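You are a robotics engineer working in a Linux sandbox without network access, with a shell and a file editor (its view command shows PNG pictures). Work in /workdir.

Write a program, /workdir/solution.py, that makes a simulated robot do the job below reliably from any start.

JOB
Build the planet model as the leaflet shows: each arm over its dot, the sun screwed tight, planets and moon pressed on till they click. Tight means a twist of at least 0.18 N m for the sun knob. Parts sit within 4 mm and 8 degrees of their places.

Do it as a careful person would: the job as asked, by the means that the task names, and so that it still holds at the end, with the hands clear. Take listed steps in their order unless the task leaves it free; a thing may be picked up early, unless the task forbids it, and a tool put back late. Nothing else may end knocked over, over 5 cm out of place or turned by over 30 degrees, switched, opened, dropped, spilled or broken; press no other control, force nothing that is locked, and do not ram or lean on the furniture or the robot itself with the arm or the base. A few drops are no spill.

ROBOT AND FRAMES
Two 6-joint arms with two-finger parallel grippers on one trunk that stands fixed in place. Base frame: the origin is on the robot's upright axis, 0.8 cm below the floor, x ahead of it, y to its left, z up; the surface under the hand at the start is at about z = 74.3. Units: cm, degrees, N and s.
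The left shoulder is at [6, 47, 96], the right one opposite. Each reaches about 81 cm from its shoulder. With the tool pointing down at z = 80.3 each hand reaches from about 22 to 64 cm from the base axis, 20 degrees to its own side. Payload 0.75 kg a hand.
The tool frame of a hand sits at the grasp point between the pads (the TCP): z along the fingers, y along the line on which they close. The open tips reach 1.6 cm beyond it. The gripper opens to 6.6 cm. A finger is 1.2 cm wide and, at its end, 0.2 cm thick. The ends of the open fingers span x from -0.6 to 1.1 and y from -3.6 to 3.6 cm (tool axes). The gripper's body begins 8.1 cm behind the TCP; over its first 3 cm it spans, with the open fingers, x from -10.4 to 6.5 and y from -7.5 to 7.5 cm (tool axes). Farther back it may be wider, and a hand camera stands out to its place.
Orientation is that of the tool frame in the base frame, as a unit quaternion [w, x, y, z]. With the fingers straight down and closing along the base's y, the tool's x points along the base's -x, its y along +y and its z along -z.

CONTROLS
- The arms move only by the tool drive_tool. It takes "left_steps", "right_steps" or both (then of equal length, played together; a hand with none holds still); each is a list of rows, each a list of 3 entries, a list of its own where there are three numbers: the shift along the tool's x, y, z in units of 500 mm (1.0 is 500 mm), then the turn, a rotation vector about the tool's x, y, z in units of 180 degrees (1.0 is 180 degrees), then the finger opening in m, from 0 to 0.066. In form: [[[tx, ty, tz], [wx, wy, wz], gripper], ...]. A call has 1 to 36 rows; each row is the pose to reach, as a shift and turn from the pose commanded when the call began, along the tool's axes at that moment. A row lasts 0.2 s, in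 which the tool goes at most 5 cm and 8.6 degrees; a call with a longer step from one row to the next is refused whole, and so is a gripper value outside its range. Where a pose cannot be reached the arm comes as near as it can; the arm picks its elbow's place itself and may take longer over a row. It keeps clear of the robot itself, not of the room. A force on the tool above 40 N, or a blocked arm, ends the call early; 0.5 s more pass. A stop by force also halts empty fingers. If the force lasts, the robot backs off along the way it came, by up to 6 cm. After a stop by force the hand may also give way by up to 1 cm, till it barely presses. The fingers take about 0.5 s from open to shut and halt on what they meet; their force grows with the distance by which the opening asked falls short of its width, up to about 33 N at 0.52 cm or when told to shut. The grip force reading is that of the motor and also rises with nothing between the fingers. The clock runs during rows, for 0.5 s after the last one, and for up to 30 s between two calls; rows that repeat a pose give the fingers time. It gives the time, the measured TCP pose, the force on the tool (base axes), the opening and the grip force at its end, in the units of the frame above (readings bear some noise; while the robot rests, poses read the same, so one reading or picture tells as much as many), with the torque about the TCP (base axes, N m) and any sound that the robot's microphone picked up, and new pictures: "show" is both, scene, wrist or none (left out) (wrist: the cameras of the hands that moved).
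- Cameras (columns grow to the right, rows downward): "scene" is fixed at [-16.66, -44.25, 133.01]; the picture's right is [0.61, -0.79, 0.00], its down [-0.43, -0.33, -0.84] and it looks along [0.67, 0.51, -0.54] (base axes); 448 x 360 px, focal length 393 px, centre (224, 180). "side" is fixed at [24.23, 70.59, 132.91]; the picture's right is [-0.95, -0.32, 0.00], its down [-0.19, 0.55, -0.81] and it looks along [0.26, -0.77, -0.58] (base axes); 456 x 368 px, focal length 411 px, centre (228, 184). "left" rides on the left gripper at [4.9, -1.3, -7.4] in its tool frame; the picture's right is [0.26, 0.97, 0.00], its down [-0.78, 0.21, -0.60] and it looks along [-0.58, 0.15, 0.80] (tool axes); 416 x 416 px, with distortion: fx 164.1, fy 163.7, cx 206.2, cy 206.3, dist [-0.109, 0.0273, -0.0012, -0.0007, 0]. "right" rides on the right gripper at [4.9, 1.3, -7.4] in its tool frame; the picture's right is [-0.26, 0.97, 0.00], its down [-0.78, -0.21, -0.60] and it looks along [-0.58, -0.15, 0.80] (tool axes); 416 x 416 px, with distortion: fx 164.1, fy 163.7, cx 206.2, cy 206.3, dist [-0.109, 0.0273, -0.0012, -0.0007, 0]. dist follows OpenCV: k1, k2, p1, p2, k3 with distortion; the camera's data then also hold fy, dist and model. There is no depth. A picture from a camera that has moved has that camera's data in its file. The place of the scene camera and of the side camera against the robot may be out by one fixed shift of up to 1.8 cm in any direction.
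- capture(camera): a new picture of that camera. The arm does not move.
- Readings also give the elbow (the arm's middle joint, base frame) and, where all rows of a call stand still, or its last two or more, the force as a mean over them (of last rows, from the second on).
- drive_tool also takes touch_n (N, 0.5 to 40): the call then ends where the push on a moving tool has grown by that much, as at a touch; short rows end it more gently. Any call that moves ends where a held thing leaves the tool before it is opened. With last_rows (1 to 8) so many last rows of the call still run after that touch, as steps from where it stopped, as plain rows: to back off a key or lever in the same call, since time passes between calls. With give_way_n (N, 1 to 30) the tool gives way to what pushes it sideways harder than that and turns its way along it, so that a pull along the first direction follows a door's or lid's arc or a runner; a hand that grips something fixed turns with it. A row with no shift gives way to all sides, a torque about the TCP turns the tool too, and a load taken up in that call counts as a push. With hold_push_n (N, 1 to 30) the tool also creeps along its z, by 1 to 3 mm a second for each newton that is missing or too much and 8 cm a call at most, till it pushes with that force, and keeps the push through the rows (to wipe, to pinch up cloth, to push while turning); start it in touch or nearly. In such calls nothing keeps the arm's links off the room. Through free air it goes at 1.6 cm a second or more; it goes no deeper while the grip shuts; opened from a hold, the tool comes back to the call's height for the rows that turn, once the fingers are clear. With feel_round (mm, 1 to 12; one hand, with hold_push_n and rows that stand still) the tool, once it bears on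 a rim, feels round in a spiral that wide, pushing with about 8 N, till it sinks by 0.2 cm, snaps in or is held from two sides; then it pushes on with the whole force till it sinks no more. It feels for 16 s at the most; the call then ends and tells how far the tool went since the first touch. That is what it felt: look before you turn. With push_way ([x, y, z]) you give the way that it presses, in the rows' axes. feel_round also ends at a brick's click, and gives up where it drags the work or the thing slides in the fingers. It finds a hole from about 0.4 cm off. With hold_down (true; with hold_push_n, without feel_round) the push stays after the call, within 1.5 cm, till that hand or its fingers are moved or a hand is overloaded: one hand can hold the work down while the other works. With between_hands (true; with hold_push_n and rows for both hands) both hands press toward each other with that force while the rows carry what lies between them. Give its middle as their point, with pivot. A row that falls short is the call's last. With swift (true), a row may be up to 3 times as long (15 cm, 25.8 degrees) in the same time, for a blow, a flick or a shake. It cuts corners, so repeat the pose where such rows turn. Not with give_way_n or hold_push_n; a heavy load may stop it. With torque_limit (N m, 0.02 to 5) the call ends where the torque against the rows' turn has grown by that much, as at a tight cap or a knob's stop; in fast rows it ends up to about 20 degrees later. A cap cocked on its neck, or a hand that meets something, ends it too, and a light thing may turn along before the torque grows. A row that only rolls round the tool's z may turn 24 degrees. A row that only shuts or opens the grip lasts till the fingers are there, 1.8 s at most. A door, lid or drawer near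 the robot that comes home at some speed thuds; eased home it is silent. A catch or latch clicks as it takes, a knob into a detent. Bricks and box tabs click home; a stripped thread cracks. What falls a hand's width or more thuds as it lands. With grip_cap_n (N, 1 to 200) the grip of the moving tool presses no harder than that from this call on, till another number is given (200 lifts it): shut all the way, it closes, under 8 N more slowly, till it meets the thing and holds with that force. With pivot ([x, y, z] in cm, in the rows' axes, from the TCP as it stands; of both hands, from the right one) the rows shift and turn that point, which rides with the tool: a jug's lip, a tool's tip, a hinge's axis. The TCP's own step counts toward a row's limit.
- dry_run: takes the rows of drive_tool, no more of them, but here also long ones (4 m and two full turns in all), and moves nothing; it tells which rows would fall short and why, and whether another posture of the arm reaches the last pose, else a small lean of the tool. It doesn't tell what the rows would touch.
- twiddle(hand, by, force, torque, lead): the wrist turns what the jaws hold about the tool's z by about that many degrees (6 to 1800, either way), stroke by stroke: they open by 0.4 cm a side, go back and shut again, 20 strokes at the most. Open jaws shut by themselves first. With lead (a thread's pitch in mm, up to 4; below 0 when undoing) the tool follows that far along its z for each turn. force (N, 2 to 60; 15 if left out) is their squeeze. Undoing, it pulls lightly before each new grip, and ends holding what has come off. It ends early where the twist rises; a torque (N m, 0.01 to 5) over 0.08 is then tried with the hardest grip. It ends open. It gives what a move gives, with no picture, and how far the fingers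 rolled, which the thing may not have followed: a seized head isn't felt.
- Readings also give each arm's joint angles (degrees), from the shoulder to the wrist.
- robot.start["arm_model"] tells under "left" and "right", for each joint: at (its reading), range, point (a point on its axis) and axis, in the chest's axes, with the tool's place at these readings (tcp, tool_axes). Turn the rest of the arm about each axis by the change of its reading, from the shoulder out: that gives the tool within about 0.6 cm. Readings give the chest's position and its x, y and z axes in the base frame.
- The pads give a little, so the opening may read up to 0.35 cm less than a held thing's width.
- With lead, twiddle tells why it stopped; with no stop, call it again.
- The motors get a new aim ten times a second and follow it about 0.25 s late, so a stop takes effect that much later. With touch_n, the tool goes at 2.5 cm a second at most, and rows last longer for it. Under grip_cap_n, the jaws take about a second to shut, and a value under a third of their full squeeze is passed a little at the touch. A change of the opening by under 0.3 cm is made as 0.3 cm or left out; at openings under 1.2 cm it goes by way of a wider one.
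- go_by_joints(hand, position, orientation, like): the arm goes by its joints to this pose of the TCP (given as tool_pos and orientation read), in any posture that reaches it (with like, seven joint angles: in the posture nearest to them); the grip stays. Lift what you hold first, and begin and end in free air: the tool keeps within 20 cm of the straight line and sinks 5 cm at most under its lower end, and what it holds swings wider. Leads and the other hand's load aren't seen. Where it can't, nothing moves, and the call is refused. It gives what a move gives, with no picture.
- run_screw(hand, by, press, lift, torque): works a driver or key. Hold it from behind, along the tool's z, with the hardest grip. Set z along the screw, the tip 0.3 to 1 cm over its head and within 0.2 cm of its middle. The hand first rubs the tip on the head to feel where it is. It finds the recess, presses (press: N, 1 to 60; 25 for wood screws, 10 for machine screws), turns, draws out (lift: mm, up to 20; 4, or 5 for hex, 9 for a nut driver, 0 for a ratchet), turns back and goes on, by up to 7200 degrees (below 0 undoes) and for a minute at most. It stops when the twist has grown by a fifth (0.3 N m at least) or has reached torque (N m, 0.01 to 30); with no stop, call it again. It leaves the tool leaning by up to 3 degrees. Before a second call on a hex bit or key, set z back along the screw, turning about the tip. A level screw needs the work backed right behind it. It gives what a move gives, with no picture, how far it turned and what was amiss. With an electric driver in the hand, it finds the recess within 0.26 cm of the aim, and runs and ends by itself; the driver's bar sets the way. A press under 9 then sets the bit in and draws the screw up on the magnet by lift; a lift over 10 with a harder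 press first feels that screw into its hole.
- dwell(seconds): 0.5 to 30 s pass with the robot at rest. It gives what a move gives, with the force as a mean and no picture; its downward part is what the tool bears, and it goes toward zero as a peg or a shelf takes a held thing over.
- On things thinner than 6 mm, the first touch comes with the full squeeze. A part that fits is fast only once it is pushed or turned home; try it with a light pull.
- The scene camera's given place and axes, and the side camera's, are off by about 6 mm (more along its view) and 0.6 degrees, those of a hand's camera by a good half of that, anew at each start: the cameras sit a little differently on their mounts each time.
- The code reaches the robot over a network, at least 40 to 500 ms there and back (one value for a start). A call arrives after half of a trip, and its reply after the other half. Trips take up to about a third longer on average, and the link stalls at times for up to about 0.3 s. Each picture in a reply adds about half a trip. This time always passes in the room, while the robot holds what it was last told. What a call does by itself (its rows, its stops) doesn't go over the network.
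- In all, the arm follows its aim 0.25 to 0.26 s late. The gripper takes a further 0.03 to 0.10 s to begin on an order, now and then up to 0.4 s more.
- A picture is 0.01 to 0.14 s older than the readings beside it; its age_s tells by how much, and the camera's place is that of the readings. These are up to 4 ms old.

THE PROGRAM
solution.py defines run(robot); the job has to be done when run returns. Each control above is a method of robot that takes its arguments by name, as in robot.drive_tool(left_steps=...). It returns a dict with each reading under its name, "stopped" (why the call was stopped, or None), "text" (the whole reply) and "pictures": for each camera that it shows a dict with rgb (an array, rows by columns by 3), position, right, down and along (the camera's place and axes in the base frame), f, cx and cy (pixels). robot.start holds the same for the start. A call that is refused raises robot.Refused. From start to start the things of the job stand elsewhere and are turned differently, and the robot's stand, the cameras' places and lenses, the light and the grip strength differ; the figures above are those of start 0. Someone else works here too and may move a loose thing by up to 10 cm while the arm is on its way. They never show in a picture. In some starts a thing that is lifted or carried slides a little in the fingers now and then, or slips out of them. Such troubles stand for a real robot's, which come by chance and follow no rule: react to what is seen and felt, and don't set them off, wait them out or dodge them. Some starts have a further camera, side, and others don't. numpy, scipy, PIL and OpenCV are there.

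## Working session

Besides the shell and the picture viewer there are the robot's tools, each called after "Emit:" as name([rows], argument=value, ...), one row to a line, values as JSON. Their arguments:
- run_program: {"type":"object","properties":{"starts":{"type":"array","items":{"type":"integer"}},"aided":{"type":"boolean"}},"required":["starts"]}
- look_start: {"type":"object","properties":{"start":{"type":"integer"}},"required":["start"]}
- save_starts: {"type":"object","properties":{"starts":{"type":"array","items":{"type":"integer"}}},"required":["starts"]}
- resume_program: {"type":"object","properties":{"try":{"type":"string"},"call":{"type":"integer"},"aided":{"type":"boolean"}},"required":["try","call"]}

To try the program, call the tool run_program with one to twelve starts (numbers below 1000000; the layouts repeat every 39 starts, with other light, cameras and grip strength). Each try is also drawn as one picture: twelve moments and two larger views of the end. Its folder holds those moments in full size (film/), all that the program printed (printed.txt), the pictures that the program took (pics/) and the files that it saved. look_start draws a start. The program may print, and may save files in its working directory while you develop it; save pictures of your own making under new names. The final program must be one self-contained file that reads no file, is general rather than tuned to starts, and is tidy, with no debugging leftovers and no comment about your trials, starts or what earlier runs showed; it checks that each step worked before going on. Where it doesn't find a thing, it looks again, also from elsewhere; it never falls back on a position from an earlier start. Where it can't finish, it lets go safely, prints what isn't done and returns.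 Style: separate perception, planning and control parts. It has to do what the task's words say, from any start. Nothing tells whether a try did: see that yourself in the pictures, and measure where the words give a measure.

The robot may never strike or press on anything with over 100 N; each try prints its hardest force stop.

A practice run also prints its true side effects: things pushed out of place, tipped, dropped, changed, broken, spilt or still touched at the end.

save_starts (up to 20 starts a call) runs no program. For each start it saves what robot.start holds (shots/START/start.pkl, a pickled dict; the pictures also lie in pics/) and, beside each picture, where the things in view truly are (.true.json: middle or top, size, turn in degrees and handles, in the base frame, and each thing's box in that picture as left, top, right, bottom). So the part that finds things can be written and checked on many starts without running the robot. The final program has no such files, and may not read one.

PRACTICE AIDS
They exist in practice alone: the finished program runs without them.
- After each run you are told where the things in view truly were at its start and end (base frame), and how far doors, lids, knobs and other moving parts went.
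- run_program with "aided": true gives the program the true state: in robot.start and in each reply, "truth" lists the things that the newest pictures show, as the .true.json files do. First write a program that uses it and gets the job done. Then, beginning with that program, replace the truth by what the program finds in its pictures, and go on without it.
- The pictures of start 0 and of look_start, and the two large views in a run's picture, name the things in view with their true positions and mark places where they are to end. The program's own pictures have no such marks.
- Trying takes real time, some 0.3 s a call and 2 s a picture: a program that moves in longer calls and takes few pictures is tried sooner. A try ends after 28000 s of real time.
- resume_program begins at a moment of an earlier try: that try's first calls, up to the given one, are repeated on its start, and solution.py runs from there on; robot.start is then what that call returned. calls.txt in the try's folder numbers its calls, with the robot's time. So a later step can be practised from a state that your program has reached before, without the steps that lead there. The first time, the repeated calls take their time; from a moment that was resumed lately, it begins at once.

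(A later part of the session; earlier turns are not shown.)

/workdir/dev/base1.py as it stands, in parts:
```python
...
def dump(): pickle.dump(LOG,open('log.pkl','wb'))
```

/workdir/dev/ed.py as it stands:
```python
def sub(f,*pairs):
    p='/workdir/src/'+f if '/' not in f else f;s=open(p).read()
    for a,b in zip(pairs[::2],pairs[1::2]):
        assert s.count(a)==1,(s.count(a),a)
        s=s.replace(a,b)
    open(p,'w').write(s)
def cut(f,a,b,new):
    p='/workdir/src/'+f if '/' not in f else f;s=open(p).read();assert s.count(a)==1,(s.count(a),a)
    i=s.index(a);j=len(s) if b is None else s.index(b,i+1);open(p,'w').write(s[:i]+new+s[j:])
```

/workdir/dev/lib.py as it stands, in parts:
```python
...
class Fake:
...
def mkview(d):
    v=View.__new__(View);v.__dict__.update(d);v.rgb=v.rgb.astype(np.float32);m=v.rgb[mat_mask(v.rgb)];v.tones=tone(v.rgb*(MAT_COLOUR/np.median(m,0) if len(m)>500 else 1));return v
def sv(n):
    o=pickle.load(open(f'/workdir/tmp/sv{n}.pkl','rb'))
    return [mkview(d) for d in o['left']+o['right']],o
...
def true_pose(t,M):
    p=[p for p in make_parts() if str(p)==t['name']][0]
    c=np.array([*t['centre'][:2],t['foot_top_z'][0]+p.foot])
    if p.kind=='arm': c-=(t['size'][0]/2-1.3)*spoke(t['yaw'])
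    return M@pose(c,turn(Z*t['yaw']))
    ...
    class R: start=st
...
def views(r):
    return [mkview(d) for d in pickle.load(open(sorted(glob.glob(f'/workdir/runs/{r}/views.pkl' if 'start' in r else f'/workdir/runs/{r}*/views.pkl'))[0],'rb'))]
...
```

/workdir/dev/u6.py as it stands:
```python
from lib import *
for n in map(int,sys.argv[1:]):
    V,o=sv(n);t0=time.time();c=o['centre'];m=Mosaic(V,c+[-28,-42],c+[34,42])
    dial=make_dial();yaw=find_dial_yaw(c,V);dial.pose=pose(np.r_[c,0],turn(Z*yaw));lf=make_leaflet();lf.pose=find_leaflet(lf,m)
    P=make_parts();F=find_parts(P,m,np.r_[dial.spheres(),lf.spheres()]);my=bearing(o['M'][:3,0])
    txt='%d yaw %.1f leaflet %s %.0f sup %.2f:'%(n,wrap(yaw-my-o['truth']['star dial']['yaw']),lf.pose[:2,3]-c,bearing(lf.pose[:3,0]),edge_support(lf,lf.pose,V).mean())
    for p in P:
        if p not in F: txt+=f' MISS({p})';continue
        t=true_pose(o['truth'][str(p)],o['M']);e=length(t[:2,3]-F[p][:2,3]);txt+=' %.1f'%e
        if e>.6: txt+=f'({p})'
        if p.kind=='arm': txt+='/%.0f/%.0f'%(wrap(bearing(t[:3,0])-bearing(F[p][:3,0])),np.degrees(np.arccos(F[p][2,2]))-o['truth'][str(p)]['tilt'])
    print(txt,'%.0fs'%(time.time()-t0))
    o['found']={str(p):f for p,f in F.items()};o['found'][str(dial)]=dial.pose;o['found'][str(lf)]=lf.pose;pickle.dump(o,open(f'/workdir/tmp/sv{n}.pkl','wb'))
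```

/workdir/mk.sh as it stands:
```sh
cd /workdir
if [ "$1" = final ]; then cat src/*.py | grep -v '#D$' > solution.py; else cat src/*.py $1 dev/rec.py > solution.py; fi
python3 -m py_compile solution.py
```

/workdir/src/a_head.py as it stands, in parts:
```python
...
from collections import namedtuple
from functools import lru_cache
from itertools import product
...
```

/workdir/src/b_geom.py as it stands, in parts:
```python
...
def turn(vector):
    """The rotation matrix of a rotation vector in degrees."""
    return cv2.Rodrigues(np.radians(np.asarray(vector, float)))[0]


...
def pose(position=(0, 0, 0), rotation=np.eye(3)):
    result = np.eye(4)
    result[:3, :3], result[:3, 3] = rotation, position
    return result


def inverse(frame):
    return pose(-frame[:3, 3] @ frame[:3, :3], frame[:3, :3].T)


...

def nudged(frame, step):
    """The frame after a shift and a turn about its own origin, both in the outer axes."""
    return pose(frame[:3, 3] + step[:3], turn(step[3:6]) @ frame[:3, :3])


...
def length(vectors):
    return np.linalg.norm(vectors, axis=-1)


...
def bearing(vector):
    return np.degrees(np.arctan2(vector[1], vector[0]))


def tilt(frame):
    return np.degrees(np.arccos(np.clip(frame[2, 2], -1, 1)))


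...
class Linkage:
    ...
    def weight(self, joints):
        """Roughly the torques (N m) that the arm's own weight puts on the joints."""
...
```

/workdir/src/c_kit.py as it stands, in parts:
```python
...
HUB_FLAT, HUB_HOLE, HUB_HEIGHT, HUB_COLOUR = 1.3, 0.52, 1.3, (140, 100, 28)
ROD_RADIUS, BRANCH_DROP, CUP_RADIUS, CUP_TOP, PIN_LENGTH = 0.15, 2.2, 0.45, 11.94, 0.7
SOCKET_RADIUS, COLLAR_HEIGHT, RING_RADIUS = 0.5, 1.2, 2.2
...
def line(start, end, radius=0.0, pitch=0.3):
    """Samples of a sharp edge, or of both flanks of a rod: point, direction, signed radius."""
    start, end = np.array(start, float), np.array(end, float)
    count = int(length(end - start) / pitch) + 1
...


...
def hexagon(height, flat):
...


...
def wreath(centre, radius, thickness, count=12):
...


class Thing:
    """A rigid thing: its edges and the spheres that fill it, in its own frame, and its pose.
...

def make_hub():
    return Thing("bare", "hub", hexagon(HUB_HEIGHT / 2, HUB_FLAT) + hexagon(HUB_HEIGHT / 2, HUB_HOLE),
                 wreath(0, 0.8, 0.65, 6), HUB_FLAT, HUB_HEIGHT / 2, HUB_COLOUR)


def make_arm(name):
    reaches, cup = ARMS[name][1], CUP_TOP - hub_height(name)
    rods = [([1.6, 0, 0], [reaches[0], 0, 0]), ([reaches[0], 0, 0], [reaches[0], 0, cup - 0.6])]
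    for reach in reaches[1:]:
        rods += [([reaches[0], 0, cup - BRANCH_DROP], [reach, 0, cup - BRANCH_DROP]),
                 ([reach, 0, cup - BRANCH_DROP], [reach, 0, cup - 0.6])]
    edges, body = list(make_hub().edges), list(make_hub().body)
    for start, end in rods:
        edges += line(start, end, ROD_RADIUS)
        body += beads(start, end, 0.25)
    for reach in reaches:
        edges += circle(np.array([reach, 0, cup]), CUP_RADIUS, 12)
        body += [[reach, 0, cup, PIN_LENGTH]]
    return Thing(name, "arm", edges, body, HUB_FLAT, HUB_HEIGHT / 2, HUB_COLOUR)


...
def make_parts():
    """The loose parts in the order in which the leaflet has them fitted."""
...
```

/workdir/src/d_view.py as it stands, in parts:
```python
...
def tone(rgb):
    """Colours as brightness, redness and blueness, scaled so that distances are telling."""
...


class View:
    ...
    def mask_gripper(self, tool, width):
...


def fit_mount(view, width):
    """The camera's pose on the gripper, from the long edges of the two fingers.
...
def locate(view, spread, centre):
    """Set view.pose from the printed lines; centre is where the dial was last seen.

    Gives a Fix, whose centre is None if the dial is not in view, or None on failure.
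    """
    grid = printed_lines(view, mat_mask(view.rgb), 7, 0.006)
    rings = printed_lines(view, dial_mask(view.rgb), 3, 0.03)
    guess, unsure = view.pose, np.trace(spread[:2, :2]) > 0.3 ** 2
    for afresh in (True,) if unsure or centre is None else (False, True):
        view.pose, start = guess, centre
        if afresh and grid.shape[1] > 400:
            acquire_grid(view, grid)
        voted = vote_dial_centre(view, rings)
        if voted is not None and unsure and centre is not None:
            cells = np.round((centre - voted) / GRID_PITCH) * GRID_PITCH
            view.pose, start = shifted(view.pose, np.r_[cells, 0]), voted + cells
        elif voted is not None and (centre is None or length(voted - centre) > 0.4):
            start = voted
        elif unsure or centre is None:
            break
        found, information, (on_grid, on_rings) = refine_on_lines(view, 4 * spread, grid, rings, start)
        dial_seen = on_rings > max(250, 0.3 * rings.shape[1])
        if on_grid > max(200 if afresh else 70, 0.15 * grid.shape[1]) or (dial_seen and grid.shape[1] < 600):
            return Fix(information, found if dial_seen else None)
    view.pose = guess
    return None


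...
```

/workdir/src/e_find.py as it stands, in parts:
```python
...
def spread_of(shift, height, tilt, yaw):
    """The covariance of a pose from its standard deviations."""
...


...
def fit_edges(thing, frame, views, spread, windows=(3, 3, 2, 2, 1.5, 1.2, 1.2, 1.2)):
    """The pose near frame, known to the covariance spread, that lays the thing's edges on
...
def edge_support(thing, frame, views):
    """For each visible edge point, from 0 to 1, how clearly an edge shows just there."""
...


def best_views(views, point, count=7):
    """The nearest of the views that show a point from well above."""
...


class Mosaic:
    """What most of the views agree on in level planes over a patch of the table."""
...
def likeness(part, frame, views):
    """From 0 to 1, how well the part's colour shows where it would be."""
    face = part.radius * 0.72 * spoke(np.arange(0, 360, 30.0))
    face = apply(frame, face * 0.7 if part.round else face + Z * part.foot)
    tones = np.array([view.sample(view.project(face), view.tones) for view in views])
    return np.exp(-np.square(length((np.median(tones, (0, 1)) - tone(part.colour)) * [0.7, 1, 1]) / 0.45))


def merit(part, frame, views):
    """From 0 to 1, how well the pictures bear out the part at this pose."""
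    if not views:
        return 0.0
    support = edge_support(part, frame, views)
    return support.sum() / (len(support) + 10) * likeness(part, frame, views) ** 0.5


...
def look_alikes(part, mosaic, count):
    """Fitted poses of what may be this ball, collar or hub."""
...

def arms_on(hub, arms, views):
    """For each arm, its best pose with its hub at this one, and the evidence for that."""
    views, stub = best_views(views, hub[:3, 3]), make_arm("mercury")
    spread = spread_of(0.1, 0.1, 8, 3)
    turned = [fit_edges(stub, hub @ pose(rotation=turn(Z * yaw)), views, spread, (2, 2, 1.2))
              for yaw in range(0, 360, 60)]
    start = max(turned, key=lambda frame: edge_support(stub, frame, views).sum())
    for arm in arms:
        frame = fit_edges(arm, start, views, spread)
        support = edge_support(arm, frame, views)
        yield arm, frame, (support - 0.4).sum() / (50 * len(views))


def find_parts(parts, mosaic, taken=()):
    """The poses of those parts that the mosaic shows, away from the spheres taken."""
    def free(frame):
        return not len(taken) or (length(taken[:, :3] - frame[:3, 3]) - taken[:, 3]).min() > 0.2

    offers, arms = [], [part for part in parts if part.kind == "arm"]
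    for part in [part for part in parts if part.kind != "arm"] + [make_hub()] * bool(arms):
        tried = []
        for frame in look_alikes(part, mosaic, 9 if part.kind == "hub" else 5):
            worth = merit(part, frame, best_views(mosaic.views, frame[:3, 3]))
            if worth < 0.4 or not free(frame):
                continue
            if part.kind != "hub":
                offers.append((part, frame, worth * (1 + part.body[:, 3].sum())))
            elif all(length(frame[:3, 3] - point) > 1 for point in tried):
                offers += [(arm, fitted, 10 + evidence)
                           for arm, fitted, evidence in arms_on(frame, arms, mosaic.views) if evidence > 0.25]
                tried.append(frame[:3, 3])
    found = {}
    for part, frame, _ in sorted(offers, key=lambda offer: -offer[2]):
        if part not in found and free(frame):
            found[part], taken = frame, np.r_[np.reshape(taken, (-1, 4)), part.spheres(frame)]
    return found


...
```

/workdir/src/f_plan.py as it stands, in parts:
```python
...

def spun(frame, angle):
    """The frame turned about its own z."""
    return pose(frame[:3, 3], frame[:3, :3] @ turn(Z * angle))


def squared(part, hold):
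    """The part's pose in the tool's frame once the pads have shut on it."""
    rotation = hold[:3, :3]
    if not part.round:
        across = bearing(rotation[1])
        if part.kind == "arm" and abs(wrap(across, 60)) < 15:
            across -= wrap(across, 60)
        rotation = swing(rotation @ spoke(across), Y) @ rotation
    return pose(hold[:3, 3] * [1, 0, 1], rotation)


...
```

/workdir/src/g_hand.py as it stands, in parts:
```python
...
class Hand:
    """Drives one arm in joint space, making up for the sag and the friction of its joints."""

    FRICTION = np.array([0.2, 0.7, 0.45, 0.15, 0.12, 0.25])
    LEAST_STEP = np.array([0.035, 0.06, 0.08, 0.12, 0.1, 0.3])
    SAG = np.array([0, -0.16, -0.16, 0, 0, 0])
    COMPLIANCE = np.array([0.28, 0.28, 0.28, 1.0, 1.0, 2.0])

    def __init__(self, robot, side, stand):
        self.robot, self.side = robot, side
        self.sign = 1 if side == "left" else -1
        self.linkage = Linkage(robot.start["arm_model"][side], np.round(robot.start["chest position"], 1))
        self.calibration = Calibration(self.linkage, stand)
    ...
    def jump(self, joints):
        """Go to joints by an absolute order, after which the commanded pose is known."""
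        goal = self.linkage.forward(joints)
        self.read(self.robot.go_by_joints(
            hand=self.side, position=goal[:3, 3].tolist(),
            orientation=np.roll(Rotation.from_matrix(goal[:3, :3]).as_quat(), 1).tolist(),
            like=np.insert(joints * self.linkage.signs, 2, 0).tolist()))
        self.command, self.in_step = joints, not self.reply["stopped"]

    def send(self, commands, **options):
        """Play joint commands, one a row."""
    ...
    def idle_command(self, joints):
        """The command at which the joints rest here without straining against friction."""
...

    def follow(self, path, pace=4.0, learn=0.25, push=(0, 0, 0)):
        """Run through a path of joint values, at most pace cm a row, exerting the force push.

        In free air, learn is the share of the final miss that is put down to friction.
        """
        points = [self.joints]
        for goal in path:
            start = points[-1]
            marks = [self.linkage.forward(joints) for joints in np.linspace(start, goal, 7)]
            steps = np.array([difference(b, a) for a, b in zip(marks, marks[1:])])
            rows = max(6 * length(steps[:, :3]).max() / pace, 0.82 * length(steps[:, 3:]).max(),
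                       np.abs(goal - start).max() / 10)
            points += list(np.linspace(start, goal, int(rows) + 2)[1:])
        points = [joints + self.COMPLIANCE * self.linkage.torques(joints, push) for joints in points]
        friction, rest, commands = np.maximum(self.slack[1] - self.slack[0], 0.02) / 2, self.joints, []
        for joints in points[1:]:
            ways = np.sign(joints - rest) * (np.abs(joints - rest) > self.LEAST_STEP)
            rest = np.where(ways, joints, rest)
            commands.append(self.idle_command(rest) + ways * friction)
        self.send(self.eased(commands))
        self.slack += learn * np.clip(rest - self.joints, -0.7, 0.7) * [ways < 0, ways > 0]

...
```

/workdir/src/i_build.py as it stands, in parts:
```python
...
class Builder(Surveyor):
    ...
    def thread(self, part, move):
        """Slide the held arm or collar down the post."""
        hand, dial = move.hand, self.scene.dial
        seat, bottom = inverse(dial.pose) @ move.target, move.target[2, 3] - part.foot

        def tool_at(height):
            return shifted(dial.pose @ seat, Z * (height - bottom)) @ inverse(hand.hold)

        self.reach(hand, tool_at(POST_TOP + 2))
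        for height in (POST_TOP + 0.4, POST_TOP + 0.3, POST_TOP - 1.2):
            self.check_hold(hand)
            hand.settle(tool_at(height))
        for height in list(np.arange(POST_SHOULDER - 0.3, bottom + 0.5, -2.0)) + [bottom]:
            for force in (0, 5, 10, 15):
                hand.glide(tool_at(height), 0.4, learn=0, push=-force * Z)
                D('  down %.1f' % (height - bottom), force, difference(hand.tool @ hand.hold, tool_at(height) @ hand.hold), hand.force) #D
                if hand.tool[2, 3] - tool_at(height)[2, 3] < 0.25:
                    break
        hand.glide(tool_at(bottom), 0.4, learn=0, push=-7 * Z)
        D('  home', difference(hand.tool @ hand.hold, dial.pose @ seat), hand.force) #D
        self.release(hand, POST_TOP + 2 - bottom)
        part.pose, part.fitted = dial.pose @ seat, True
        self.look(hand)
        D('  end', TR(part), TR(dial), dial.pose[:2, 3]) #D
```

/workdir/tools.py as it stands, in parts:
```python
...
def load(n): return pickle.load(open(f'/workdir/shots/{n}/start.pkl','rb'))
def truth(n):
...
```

View /workdir/tmp/a.png

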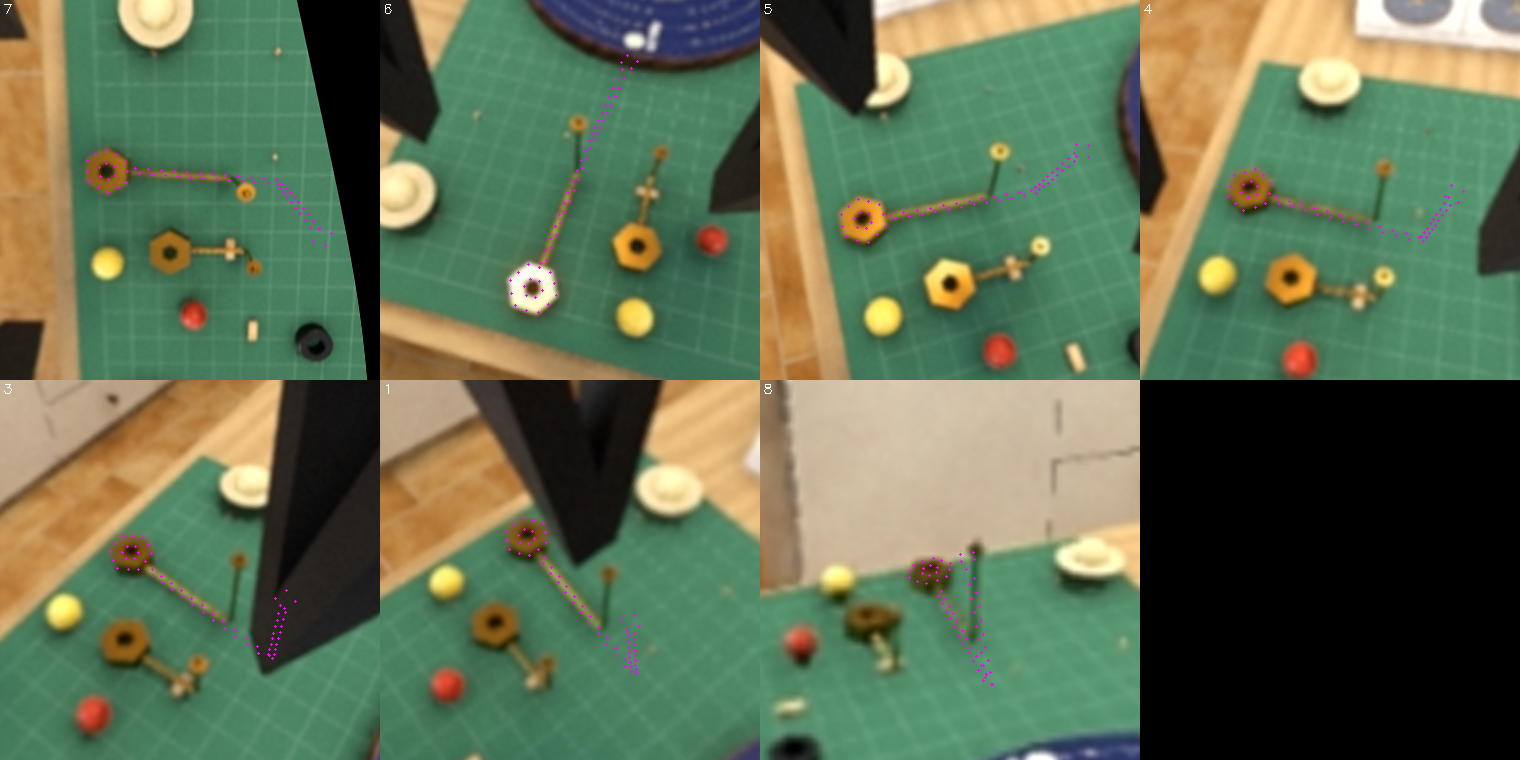

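```bash
cd /workdir/dev && cat > addsv.py <<'E'
# turn the survey of a run into a test set (needs an aided run, or a layout with saved truth)
from lib import *
import os
for d in sorted(sum([glob.glob(f'/workdir/runs/{r}_*') for r in sys.argv[1:]],[])):
    n=int(d.split('start')[1]);W=[w for w in pickle.load(open(d+'/views.pkl','rb'))];k=next((i for i,w in enumerate(W) if w['by']!='tour'),len(W));W=W[:k]
    if not W: continue
    T=W[-1]['truth'] or truth(n%39);o={'truth':T,'centre':W[-1]['poses']['star dial'][:2,3]}
    for s in('left','right'):
        V=[mkview(w) for w in W if w['side']==s];mean=mkview(dict(W[0],**{k:getattr(V[0],k) for k in('focal','centre','distortion')}));mean.rgb=np.mean([v.rgb for v in V],0);mean.pose=V[0].mount;mt=fit_mount(mean,V[0].width)
        for v in V: v.mask_gripper(v.pose@inverse(mt),v.width)
        o[s]=[dict({k:x for k,x in v.__dict__.items() if k not in('tones','truth','poses')},rgb=v.rgb.astype(np.uint8)) for v in V if v.located]
    B=W[len(W)//2-1]['base'];R=turn(Z*bearing(B[:3,0]+W[-1]['base'][:3,0]));dl=T['star dial'];o['M']=pose(np.r_[o['centre'],0]-R@[*dl['centre'][:2],dl['foot_top_z'][0]],R)
    pickle.dump(o,open(f'/workdir/tmp/sv{n}.pkl','wb'));print(n,len(o['left']),len(o['right']))
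E
python3 addsv.py 012; python3 u6.py 0 1 2 3; cat > w7.py <<'E'
from lib import *
V,o=sv(int(sys.argv[1]));P=make_parts()[:6];c=o['centre'];m=Mosaic(V,c+[-30,-44],c+[36,44]);hub=make_hub()
for f in look_alikes(hub,m,9):
    d=[length(true_pose(o['truth'][str(p)],o['M'])[:2,3]-f[:2,3]) for p in P];w=merit(hub,f,best_views(V,f[:3,3]))
    if w>.3 or min(d)<1: print(P[np.argmin(d)] if min(d)<1.5 else None,f[:3,3],'%.2f'%w,np.array([(e,tilt(g)) for a,g,e in arms_on(f,P,V)]).T.ravel())
E
python3 w7.py 1
```

```text
0 8 8
1 8 8
2 8 8
3 8 8
0 yaw 1.3 leaflet [19.12  5.36] -7 sup 0.89: 0.5/-1/-0 0.4/-1/-0 0.4/-2/1 0.3/-1/0 0.3/-1/2 0.5/-0/2 0.1 0.4 0.3 0.3 0.5 0.2 0.2 0.4 0.3 11s
1 yaw -1.0 leaflet [21.27  6.04] 3 sup 0.87: 18.1(saturn arm)/6/10 0.2/1/0 17.5(mars arm)/-3/9 0.1/0/-0 0.2/1/1 0.1/0/1 0.1 0.2 0.3 0.3 0.2 0.1 0.3 0.2 0.4 11s
2 yaw -0.5 leaflet [22.5  -2.79] -10 sup 0.91: 0.2/0/3 0.3/1/-0 0.2/0/0 0.1/1/0 0.2/0/0 0.1/0/2 0.0 0.2 0.1 0.0 0.1 0.1 0.0 0.1 0.1 11s
3 yaw 0.2 leaflet [19.41  9.45] 0 sup 0.92: 0.6(saturn arm)/2/0 0.2/0/0 0.4/0/0 0.2/0/0 0.5/1/11 0.2/1/1 0.5 0.2 0.3 0.2 0.2 0.2 0.1 0.4 0.4 10s
jupiter arm [-11.22  -9.46   0.58] 0.93 [1.1  1.61 1.04 1.07 0.88 0.74 2.33 1.31 4.11 5.69 4.77 4.73]
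saturn arm [-11.28  39.08   0.54] 0.88 [ 1.18  1.27  1.21  1.21  0.81  0.73  8.55  8.94  9.39 12.52 10.6  11.19]
mars arm [ 6.42 41.19  0.48] 0.85 [ 0.46  0.57  1.13  0.57  0.64  0.56 10.71 13.46  1.9  16.75 11.89 11.62]
venus arm [ 0.84 37.04  0.61] 0.89 [0.05 0.1  0.21 0.06 0.87 0.67 3.11 4.76 1.11 2.64 0.78 5.23]
earth arm [-14.27  10.79   0.7 ] 0.83 [0.72 0.8  0.86 1.23 0.75 0.62 8.54 9.6  7.2  5.61 8.7  9.1 ]
None [ 5.33 10.39  0.06] 0.46 [-0.45 -0.37 -0.21 -0.3   0.02 -0.01 36.76 35.59 38.65 36.29 28.15 38.31]
mercury arm [-0.74 -7.06  0.64] 0.86 [0.23 0.21 0.36 0.23 0.52 0.86 1.49 3.05 2.28 0.82 3.82 1.25]
None [-8.55 -1.96  1.18] 0.30 [-0.45 -0.26 -0.21 -0.38  0.22  0.12 67.84 73.19 74.76 70.89 77.11 77.84]
mars arm [ 6.43 41.21  0.43] 0.85 [ 0.47  0.58  1.16  0.56  0.63  0.56 10.46 12.53  1.38 16.47 11.77 11.46]
venus arm [ 0.84 37.05  0.59] 0.88 [0.04 0.1  0.21 0.06 0.87 0.67 3.17 5.08 1.18 2.64 0.79 5.29]
jupiter arm [-11.22  -9.47   0.58] 0.93 [1.11 1.62 1.04 1.07 0.89 0.74 2.25 1.4  4.8  6.8  4.88 5.44]
saturn arm [-11.29  39.1    0.49] 0.88 [ 1.11  0.9   1.07  1.01  0.82  0.72 10.45 16.69 12.53 15.85 13.11 12.15]
None [ 5.76 10.49 -0.4 ] 0.44 [-0.39 -0.32 -0.19 -0.27 -0.03 -0.02 44.76 46.25 43.9  46.52 46.08 45.38]
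earth arm [-14.27  10.79   0.69] 0.83 [0.7  0.8  0.85 1.23 0.75 0.62 8.99 9.16 7.24 5.64 8.96 9.08]
mercury arm [-0.74 -7.06  0.63] 0.86 [0.23 0.21 0.36 0.23 0.52 0.86 1.45 3.35 2.26 0.84 3.83 1.25]
None [-8.53 -2.89  0.73] 0.46 [-0.29 -0.16 -0.11 -0.3   0.11  0.07 69.56 70.98 71.69 68.48 69.92 73.78]
```

```bash
cd /workdir/dev && python3 - <<'E'
from ed import *
cut('e_find.py','def arms_on(','def find_parts(','''def arms_on(hub, arms, views):
    """For each arm, its best pose with its hub at this one, and the evidence for that."""
    def evidence(arm, frame):
        return (edge_support(arm, frame, views) - 0.4).sum() / (50 * len(views))

    views, spread = best_views(views, hub[:3, 3]), spread_of(0.1, 0.1, 5, 3)
    stub = make_hub(line([1.6, 0, 0], [3.8, 0, 0], ROD_RADIUS))
    start = max((fit_edges(stub, spun(hub, yaw), views, spread, (2, 2, 1.2)) for yaw in range(0, 360, 60)),
                key=lambda frame: evidence(stub, frame))
    level = pose(start[:3, 3], turn(Z * bearing(start[:3, 0])))
    for arm in arms:
        rolled = max((start @ pose(rotation=turn(X * roll)) for roll in range(-36, 37, 4)), key=partial(evidence, arm))
        frame = max((fit_edges(arm, guess, views, spread) for guess in (level, rolled)), key=partial(evidence, arm))
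        yield arm, frame, evidence(arm, frame)


''')
sub('a_head.py','import lru_cache','import lru_cache, partial','Rotation\n\n\n\n','Rotation\n\n\n')
cut('c_kit.py','def make_hub(','def make_arm(','''def make_hub(stub=()):
    edges = [*hexagon(HUB_HEIGHT / 2, HUB_FLAT), *hexagon(HUB_HEIGHT / 2, HUB_HOLE), *stub]
    return Thing("bare", "hub", edges, wreath(0, 0.8, 0.65, 6), HUB_FLAT, HUB_HEIGHT / 2, HUB_COLOUR)


''')
cut('f_plan.py','def spun(','def squared(','')
sub('b_geom.py','def nudged(','''def spun(frame, angle):
    """The frame turned about its own z."""
    return pose(frame[:3, 3], frame[:3, :3] @ turn(Z * angle))


def nudged(''')
cut('e_find.py','    return np.exp(-np.square(length((np.median(tones','def merit(','''    shades = [part.colour] + GLARE * (part.colour == HUB_COLOUR)
    return np.exp(-np.square(length((np.median(tones, (0, 1)) - tone(shades)) * [0.7, 1, 1]).min() / 0.45))


''')
sub('c_kit.py','ROD_RADIUS, BRANCH','GLARE = [(200, 145, 40), (250, 195, 70), (255, 230, 150), (255, 250, 225)]\nROD_RADIUS, BRANCH')
sub('d_view.py','elif unsure or centre is None:','elif centre is None or np.trace(spread[:2, :2]) > 0.8 ** 2:')
sub('g_hand.py','''    FRICTION = np.array([0.2, 0.7, 0.45, 0.15, 0.12, 0.25])
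''','''    FRICTION = np.array([0.2, 0.15, 0.2, 0.15, 0.12, 0.25])
    LOAD_FRICTION = np.array([0, 0.07, 0.05, 0, 0, 0])
''','''        friction, rest, commands = np.maximum(self.slack[1] - self.slack[0], 0.02) / 2, self.joints, []
''','''        rest, commands = self.joints, []
''','''            commands.append(self.idle_command(rest) + ways * friction)
''','''            friction = (self.slack[1] - self.slack[0]) / 2 + self.LOAD_FRICTION * np.abs(self.linkage.weight(rest))
            commands.append(self.idle_command(rest) + ways * np.maximum(friction, 0.01))
''')
sub('i_build.py','''            for force in (0, 5, 10, 15):
''','''            for force in (0, 3, 8, 14):
''','< 0.25:','< 0.8:')
E
cat > par.sh <<'E'
# par.sh script args... : run a dev script over its arguments on both CPUs
s=$1; shift; echo "$@" | tr ' ' '\n' | OMP_NUM_THREADS=1 OPENBLAS_NUM_THREADS=1 xargs -P2 -n1 python3 $s
E
sh par.sh u6.py 0 1 2 3 6 10 14 15; cd ..; sh mk.sh dev/x_a.py
```

```text
1 yaw -1.0 leaflet [21.27  6.04] 3 sup 0.87: 0.3/1/-0 0.2/1/0 0.2/1/2 0.1/0/-0 0.2/1/1 0.1/0/1 0.1 0.2 0.3 0.3 0.2 0.1 0.3 0.2 0.4 14s
0 yaw 1.3 leaflet [19.12  5.36] -7 sup 0.89: 0.5/-1/-0 0.4/-1/-0 0.4/-2/1 0.3/-1/0 0.3/-1/2 0.5/-1/2 0.1 0.4 0.3 0.3 0.5 0.2 0.2 0.4 0.3 15s
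3 yaw 0.2 leaflet [19.41  9.45] 0 sup 0.92: 0.6(saturn arm)/2/0 0.2/0/0 0.4/0/0 0.2/0/0 0.3/1/1 0.2/1/1 0.5 0.2 0.3 0.2 0.2 0.2 0.1 0.4 0.4 14s
2 yaw -0.5 leaflet [22.5  -2.79] -10 sup 0.91: 0.2/0/-0 0.3/1/-0 0.2/0/0 0.1/1/0 0.2/0/0 0.1/0/2 0.0 0.2 0.1 0.0 0.1 0.1 0.0 0.1 0.1 15s
6 yaw 0.2 leaflet [20.08  1.8 ] -9 sup 0.88: 0.1/-0/-0 0.2/-0/-1 0.1/0/0 0.2/0/0 0.0/-0/0 0.1/0/2 0.1 0.0 0.1 0.0 0.1 0.0 0.0 0.0 0.9(jupiter ball) 14s
10 yaw -0.4 leaflet [20.63 -5.19] 1 sup 0.90: 0.0/0/0 0.1/0/-0 0.0/0/0 0.2/-0/-1 0.1/1/0 0.1/0/1 0.0 0.0 0.0 0.1 0.0 0.1 0.0 0.0 0.1 13s
14 yaw 0.5 leaflet [21.73  6.27] -10 sup 0.89: 0.1/-1/-0 0.0/-0/-0 0.0/-1/1 0.0/-0/0 0.0/-0/3 0.0/0/1 0.1 0.0 0.0 0.1 0.1 0.0 0.3 0.0 0.1 14s
15 yaw 0.1 leaflet [19.87 -3.7 ] 10 sup 0.91: 0.0/0/-0 0.1/0/0 0.1/-0/0 0.1/0/0 0.1/-0/5 0.6(mercury arm)/-4/-13 0.1 0.1 0.0 0.0 0.1 0.1 0.0 0.0 0.0 14s
```

Emit:
run_program(starts=[0,1,2,3], aided=true)

```text
start 0: the program ran to its end; ended at 336 s after 247 calls; force stops 0; side effects: none; picture: runs/013_start0/film.png
truly, at the start (base frame, cm): star dial middle [46.3, -3.0, 81.4], turned -95.0 degrees; saturn arm middle [32.8, 21.8, 80.1], turned -95.0 degrees; jupiter arm middle [29.0, -25.8, 79.4], turned -95.0 degrees; mars arm middle [43.3, 30.2, 78.8], turned 160.0 degrees; earth arm middle [35.0, -26.2, 78.1], turned -95.0 degrees; venus arm middle [43.9, 21.3, 77.5], turned -110.0 degrees; mercury arm middle [42.3, -31.0, 76.8], turned 100.0 degrees; spacer collar middle [51.9, 14.7, 75.7], turned 177.0 degrees; saturn ball middle [57.6, 28.4, 76.6], turned -136.0 degrees; jupiter ball middle [56.9, -23.8, 76.9], turned -107.0 degrees; mars ball middle [32.4, 32.2, 76.2], turned -6.0 degrees; earth ball middle [46.0, -19.3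, 76.3], turned -1.0 degrees; moon ball middle [42.3, -18.1, 75.9], turned 75.0 degrees; venus ball middle [29.2, 11.1, 76.3], turned -83.0 degrees; mercury ball middle [29.8, -0.4, 76.1], turned -175.0 degrees; sun knob middle [30.5, -13.9, 77.3], turned -95.0 degrees
truly, at the end (base frame, cm): star dial middle [46.1, -2.9, 81.4], turned -95.0 degrees; saturn arm middle [46.5, 2.5, 82.7], turned 86.0 degrees; jupiter arm middle [45.8, -7.5, 83.4], turned -94.0 degrees; mars arm middle [49.5, -1.2, 84.0], turned 26.0 degrees; earth arm middle [42.1, -4.8, 84.6], turned -154.0 degrees; venus arm middle [47.9, -4.1, 85.3], turned -35.0 degrees; mercury arm middle [44.9, -2.1, 85.9], turned 145.0 degrees; spacer collar middle [51.9, 14.7, 75.7], turned 177.0 degrees; saturn ball middle [57.6, 28.5, 76.6], turned -136.0 degrees; jupiter ball middle [56.9, -23.8, 76.9], turned -107.0 degrees; mars ball middle [32.4, 32.2, 76.2], turned -6.0 degrees; earth ball middle [46.0, -19.3, 76.3], turned -1.0 degrees; moon ball middle [42.3, -18.1, 75.9], turned 75.0 degrees; venus ball middle [29.2, 11.1, 76.3], turned -83.0 degrees; mercury ball middle [29.8, -0.4, 76.1], turned -175.0 degrees; sun knob middle [30.5, -13.9, 77.3], turned -95.0 degrees

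start 1: the program ran to its end; ended at 388 s after 286 calls; force stops 0; side effects: planets mercury arm is still touched; picture: runs/013_start1/film.png
truly, at the start (base frame, cm): star dial middle [54.4, 8.8, 79.9], turned -91.0 degrees; saturn arm middle [39.6, 32.8, 78.5], turned -91.0 degrees; jupiter arm middle [38.4, -14.9, 77.8], turned -91.0 degrees; mars arm middle [57.0, 36.1, 77.2], turned -95.0 degrees; earth arm middle [37.5, 14.5, 76.2], turned 71.0 degrees; venus arm middle [51.7, 33.7, 75.9], turned -91.0 degrees; mercury arm middle [47.7, -8.9, 75.3], turned -149.0 degrees; spacer collar middle [44.8, 26.0, 74.1], turned -171.0 degrees; saturn ball middle [67.1, 36.2, 75.0], turned -91.0 degrees; jupiter ball middle [54.2, -24.4, 75.3], turned 163.0 degrees; mars ball middle [47.3, 34.4, 74.6], turned -64.0 degrees; earth ball middle [47.5, -24.1, 74.7], turned 38.0 degrees; moon ball middle [59.9, -6.9, 74.4], turned -8.0 degrees; venus ball middle [51.1, 40.1, 74.7], turned 5.0 degrees; mercury ball middle [63.1, -11.6, 74.5], turned -21.0 degrees; sun knob middle [39.3, -3.0, 75.7], turned -91.0 degrees
truly, at the end (base frame, cm): star dial middle [54.4, 8.8, 79.9], turned -91.0 degrees; saturn arm middle [54.5, 14.1, 81.1], turned 89.0 degrees; jupiter arm middle [54.5, 4.2, 81.8], turned -89.0 degrees; mars arm middle [57.8, 10.6, 82.4], turned 29.0 degrees; earth arm middle [50.5, 6.7, 83.1], turned -152.0 degrees; venus arm middle [56.3, 7.7, 83.7], turned -31.0 degrees; mercury arm middle [53.0, 9.9, 89.5], turned 150.0 degrees; spacer collar middle [44.8, 26.0, 74.1], turned -171.0 degrees; saturn ball middle [67.1, 36.2, 75.0], turned -91.0 degrees; jupiter ball middle [54.2, -24.4, 75.3], turned 163.0 degrees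; mars ball middle [47.3, 34.4, 74.6], turned -64.0 degrees; earth ball middle [47.5, -24.1, 74.7], turned 38.0 degrees; moon ball middle [59.9, -6.9, 74.4], turned -8.0 degrees; venus ball middle [51.1, 40.1, 74.7], turned 5.0 degrees; mercury ball middle [63.1, -11.6, 74.5], turned -21.0 degrees; sun knob middle [39.3, -3.0, 75.7], turned -91.0 degrees

start 2: the program ran to its end; ended at 380 s after 209 calls; force stops 0; side effects: planets earth arm is still touched; picture: runs/013_start2/film.png
truly, at the start (base frame, cm): star dial middle [51.5, -4.8, 81.5], turned -87.0 degrees; saturn arm middle [35.0, 18.0, 80.2], turned -87.0 degrees; jupiter arm middle [36.5, -28.3, 79.3], turned -81.0 degrees; mars arm middle [40.9, 19.4, 78.9], turned -87.0 degrees; earth arm middle [43.2, -29.3, 78.2], turned -87.0 degrees; venus arm middle [46.9, 19.8, 77.6], turned -87.0 degrees; mercury arm middle [49.1, -27.5, 76.9], turned -87.0 degrees; spacer collar middle [34.9, 6.9, 75.8], turned 86.0 degrees; saturn ball middle [61.6, 25.6, 76.7], turned -96.0 degrees; jupiter ball middle [60.1, -30.5, 77.0], turned 5.0 degrees; mars ball middle [58.8, 14.8, 76.3], turned -132.0 degrees; earth ball middle [52.4, -33.4, 76.4], turned -165.0 degrees; moon ball middle [50.5, -39.9, 75.2], turned 31.0 degrees; venus ball middle [34.3, -8.6, 76.4], turned 31.0 degrees; mercury ball middle [52.0, -21.4, 76.2], turned -88.0 degrees; sun knob middle [33.5, -14.2, 77.4], turned -120.0 degrees
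truly, at the end (base frame, cm): star dial middle [51.5, -4.8, 81.5], turned -87.0 degrees; saturn arm middle [51.3, 0.5, 82.8], turned 93.0 degrees; jupiter arm middle [51.7, -9.4, 83.5], turned -87.0 degrees; mars arm middle [54.7, -2.8, 84.1], turned 33.0 degrees; earth arm middle [43.2, -29.4, 84.2], turned -87.0 degrees; venus arm middle [46.9, 19.8, 77.6], turned -87.0 degrees; mercury arm middle [49.1, -27.5, 76.9], turned -87.0 degrees; spacer collar middle [34.9, 6.9, 75.8], turned 86.0 degrees; saturn ball middle [61.6, 25.6, 76.7], turned -96.0 degrees; jupiter ball middle [60.1, -30.5, 77.0], turned 5.0 degrees; mars ball middle [58.8, 14.8, 76.3], turned -132.0 degrees; earth ball middle [52.4, -33.4, 76.4], turned -165.0 degrees; moon ball middle [50.5, -39.9, 75.2], turned 31.0 degrees; venus ball middle [34.4, -8.6, 76.4], turned 31.0 degrees; mercury ball middle [52.0, -21.4, 76.2], turned -88.0 degrees; sun knob middle [33.5, -14.2, 77.4], turned -120.0 degrees

start 3: the program ran to its end; ended at 458 s after 277 calls; force stops 0; side effects: none; picture: runs/013_start3/film.png
truly, at the start (base frame, cm): star dial middle [54.3, 0.3, 80.4], turned -84.0 degrees; saturn arm middle [44.8, 32.3, 78.9], turned -175.0 degrees; jupiter arm middle [41.6, -25.3, 78.4], turned -84.0 degrees; mars arm middle [42.2, 23.9, 77.8], turned -84.0 degrees; earth arm middle [47.6, -24.6, 77.1], turned -84.0 degrees; venus arm middle [59.9, 22.6, 76.5], turned 98.0 degrees; mercury arm middle [57.2, -22.5, 75.8], turned -145.0 degrees; spacer collar middle [61.7, 35.2, 74.7], turned -155.0 degrees; saturn ball middle [56.3, 29.5, 75.6], turned 98.0 degrees; jupiter ball middle [69.0, -15.8, 75.9], turned 161.0 degrees; mars ball middle [47.9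, 18.0, 75.2], turned 126.0 degrees; earth ball middle [56.6, -16.1, 75.3], turned 145.0 degrees; moon ball middle [38.0, -26.1, 74.9], turned 148.0 degrees; venus ball middle [36.2, 18.6, 75.3], turned 105.0 degrees; mercury ball middle [63.1, -19.2, 75.1], turned 50.0 degrees; sun knob middle [38.5, -10.4, 76.3], turned -27.0 degrees
truly, at the end (base frame, cm): star dial middle [54.3, 0.4, 80.4], turned -84.0 degrees; saturn arm middle [53.7, 5.7, 81.7], turned 96.0 degrees; jupiter arm middle [54.8, -4.2, 82.4], turned -83.0 degrees; mars arm middle [57.3, 2.6, 83.0], turned 36.0 degrees; earth arm middle [50.7, -2.3, 83.6], turned -143.0 degrees; venus arm middle [56.3, -0.5, 84.3], turned -24.0 degrees; mercury arm middle [56.9, -27.7, 75.8], turned -144.0 degrees; spacer collar middle [61.7, 35.2, 74.7], turned -155.0 degrees; saturn ball middle [56.3, 29.5, 75.6], turned 98.0 degrees; jupiter ball middle [69.0, -15.8, 75.9], turned 161.0 degrees; mars ball middle [47.9, 18.1, 75.2], turned 126.0 degrees; earth ball middle [56.6, -16.1, 75.3], turned 145.0 degrees; moon ball middle [38.0, -26.1, 74.9], turned 148.0 degrees; venus ball middle [36.2, 18.6, 75.3], turned 105.0 degrees; mercury ball middle [63.1, -19.2, 75.1], turned 50.0 degrees; sun knob middle [38.5, -10.4, 76.3], turned -27.0 degrees
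```

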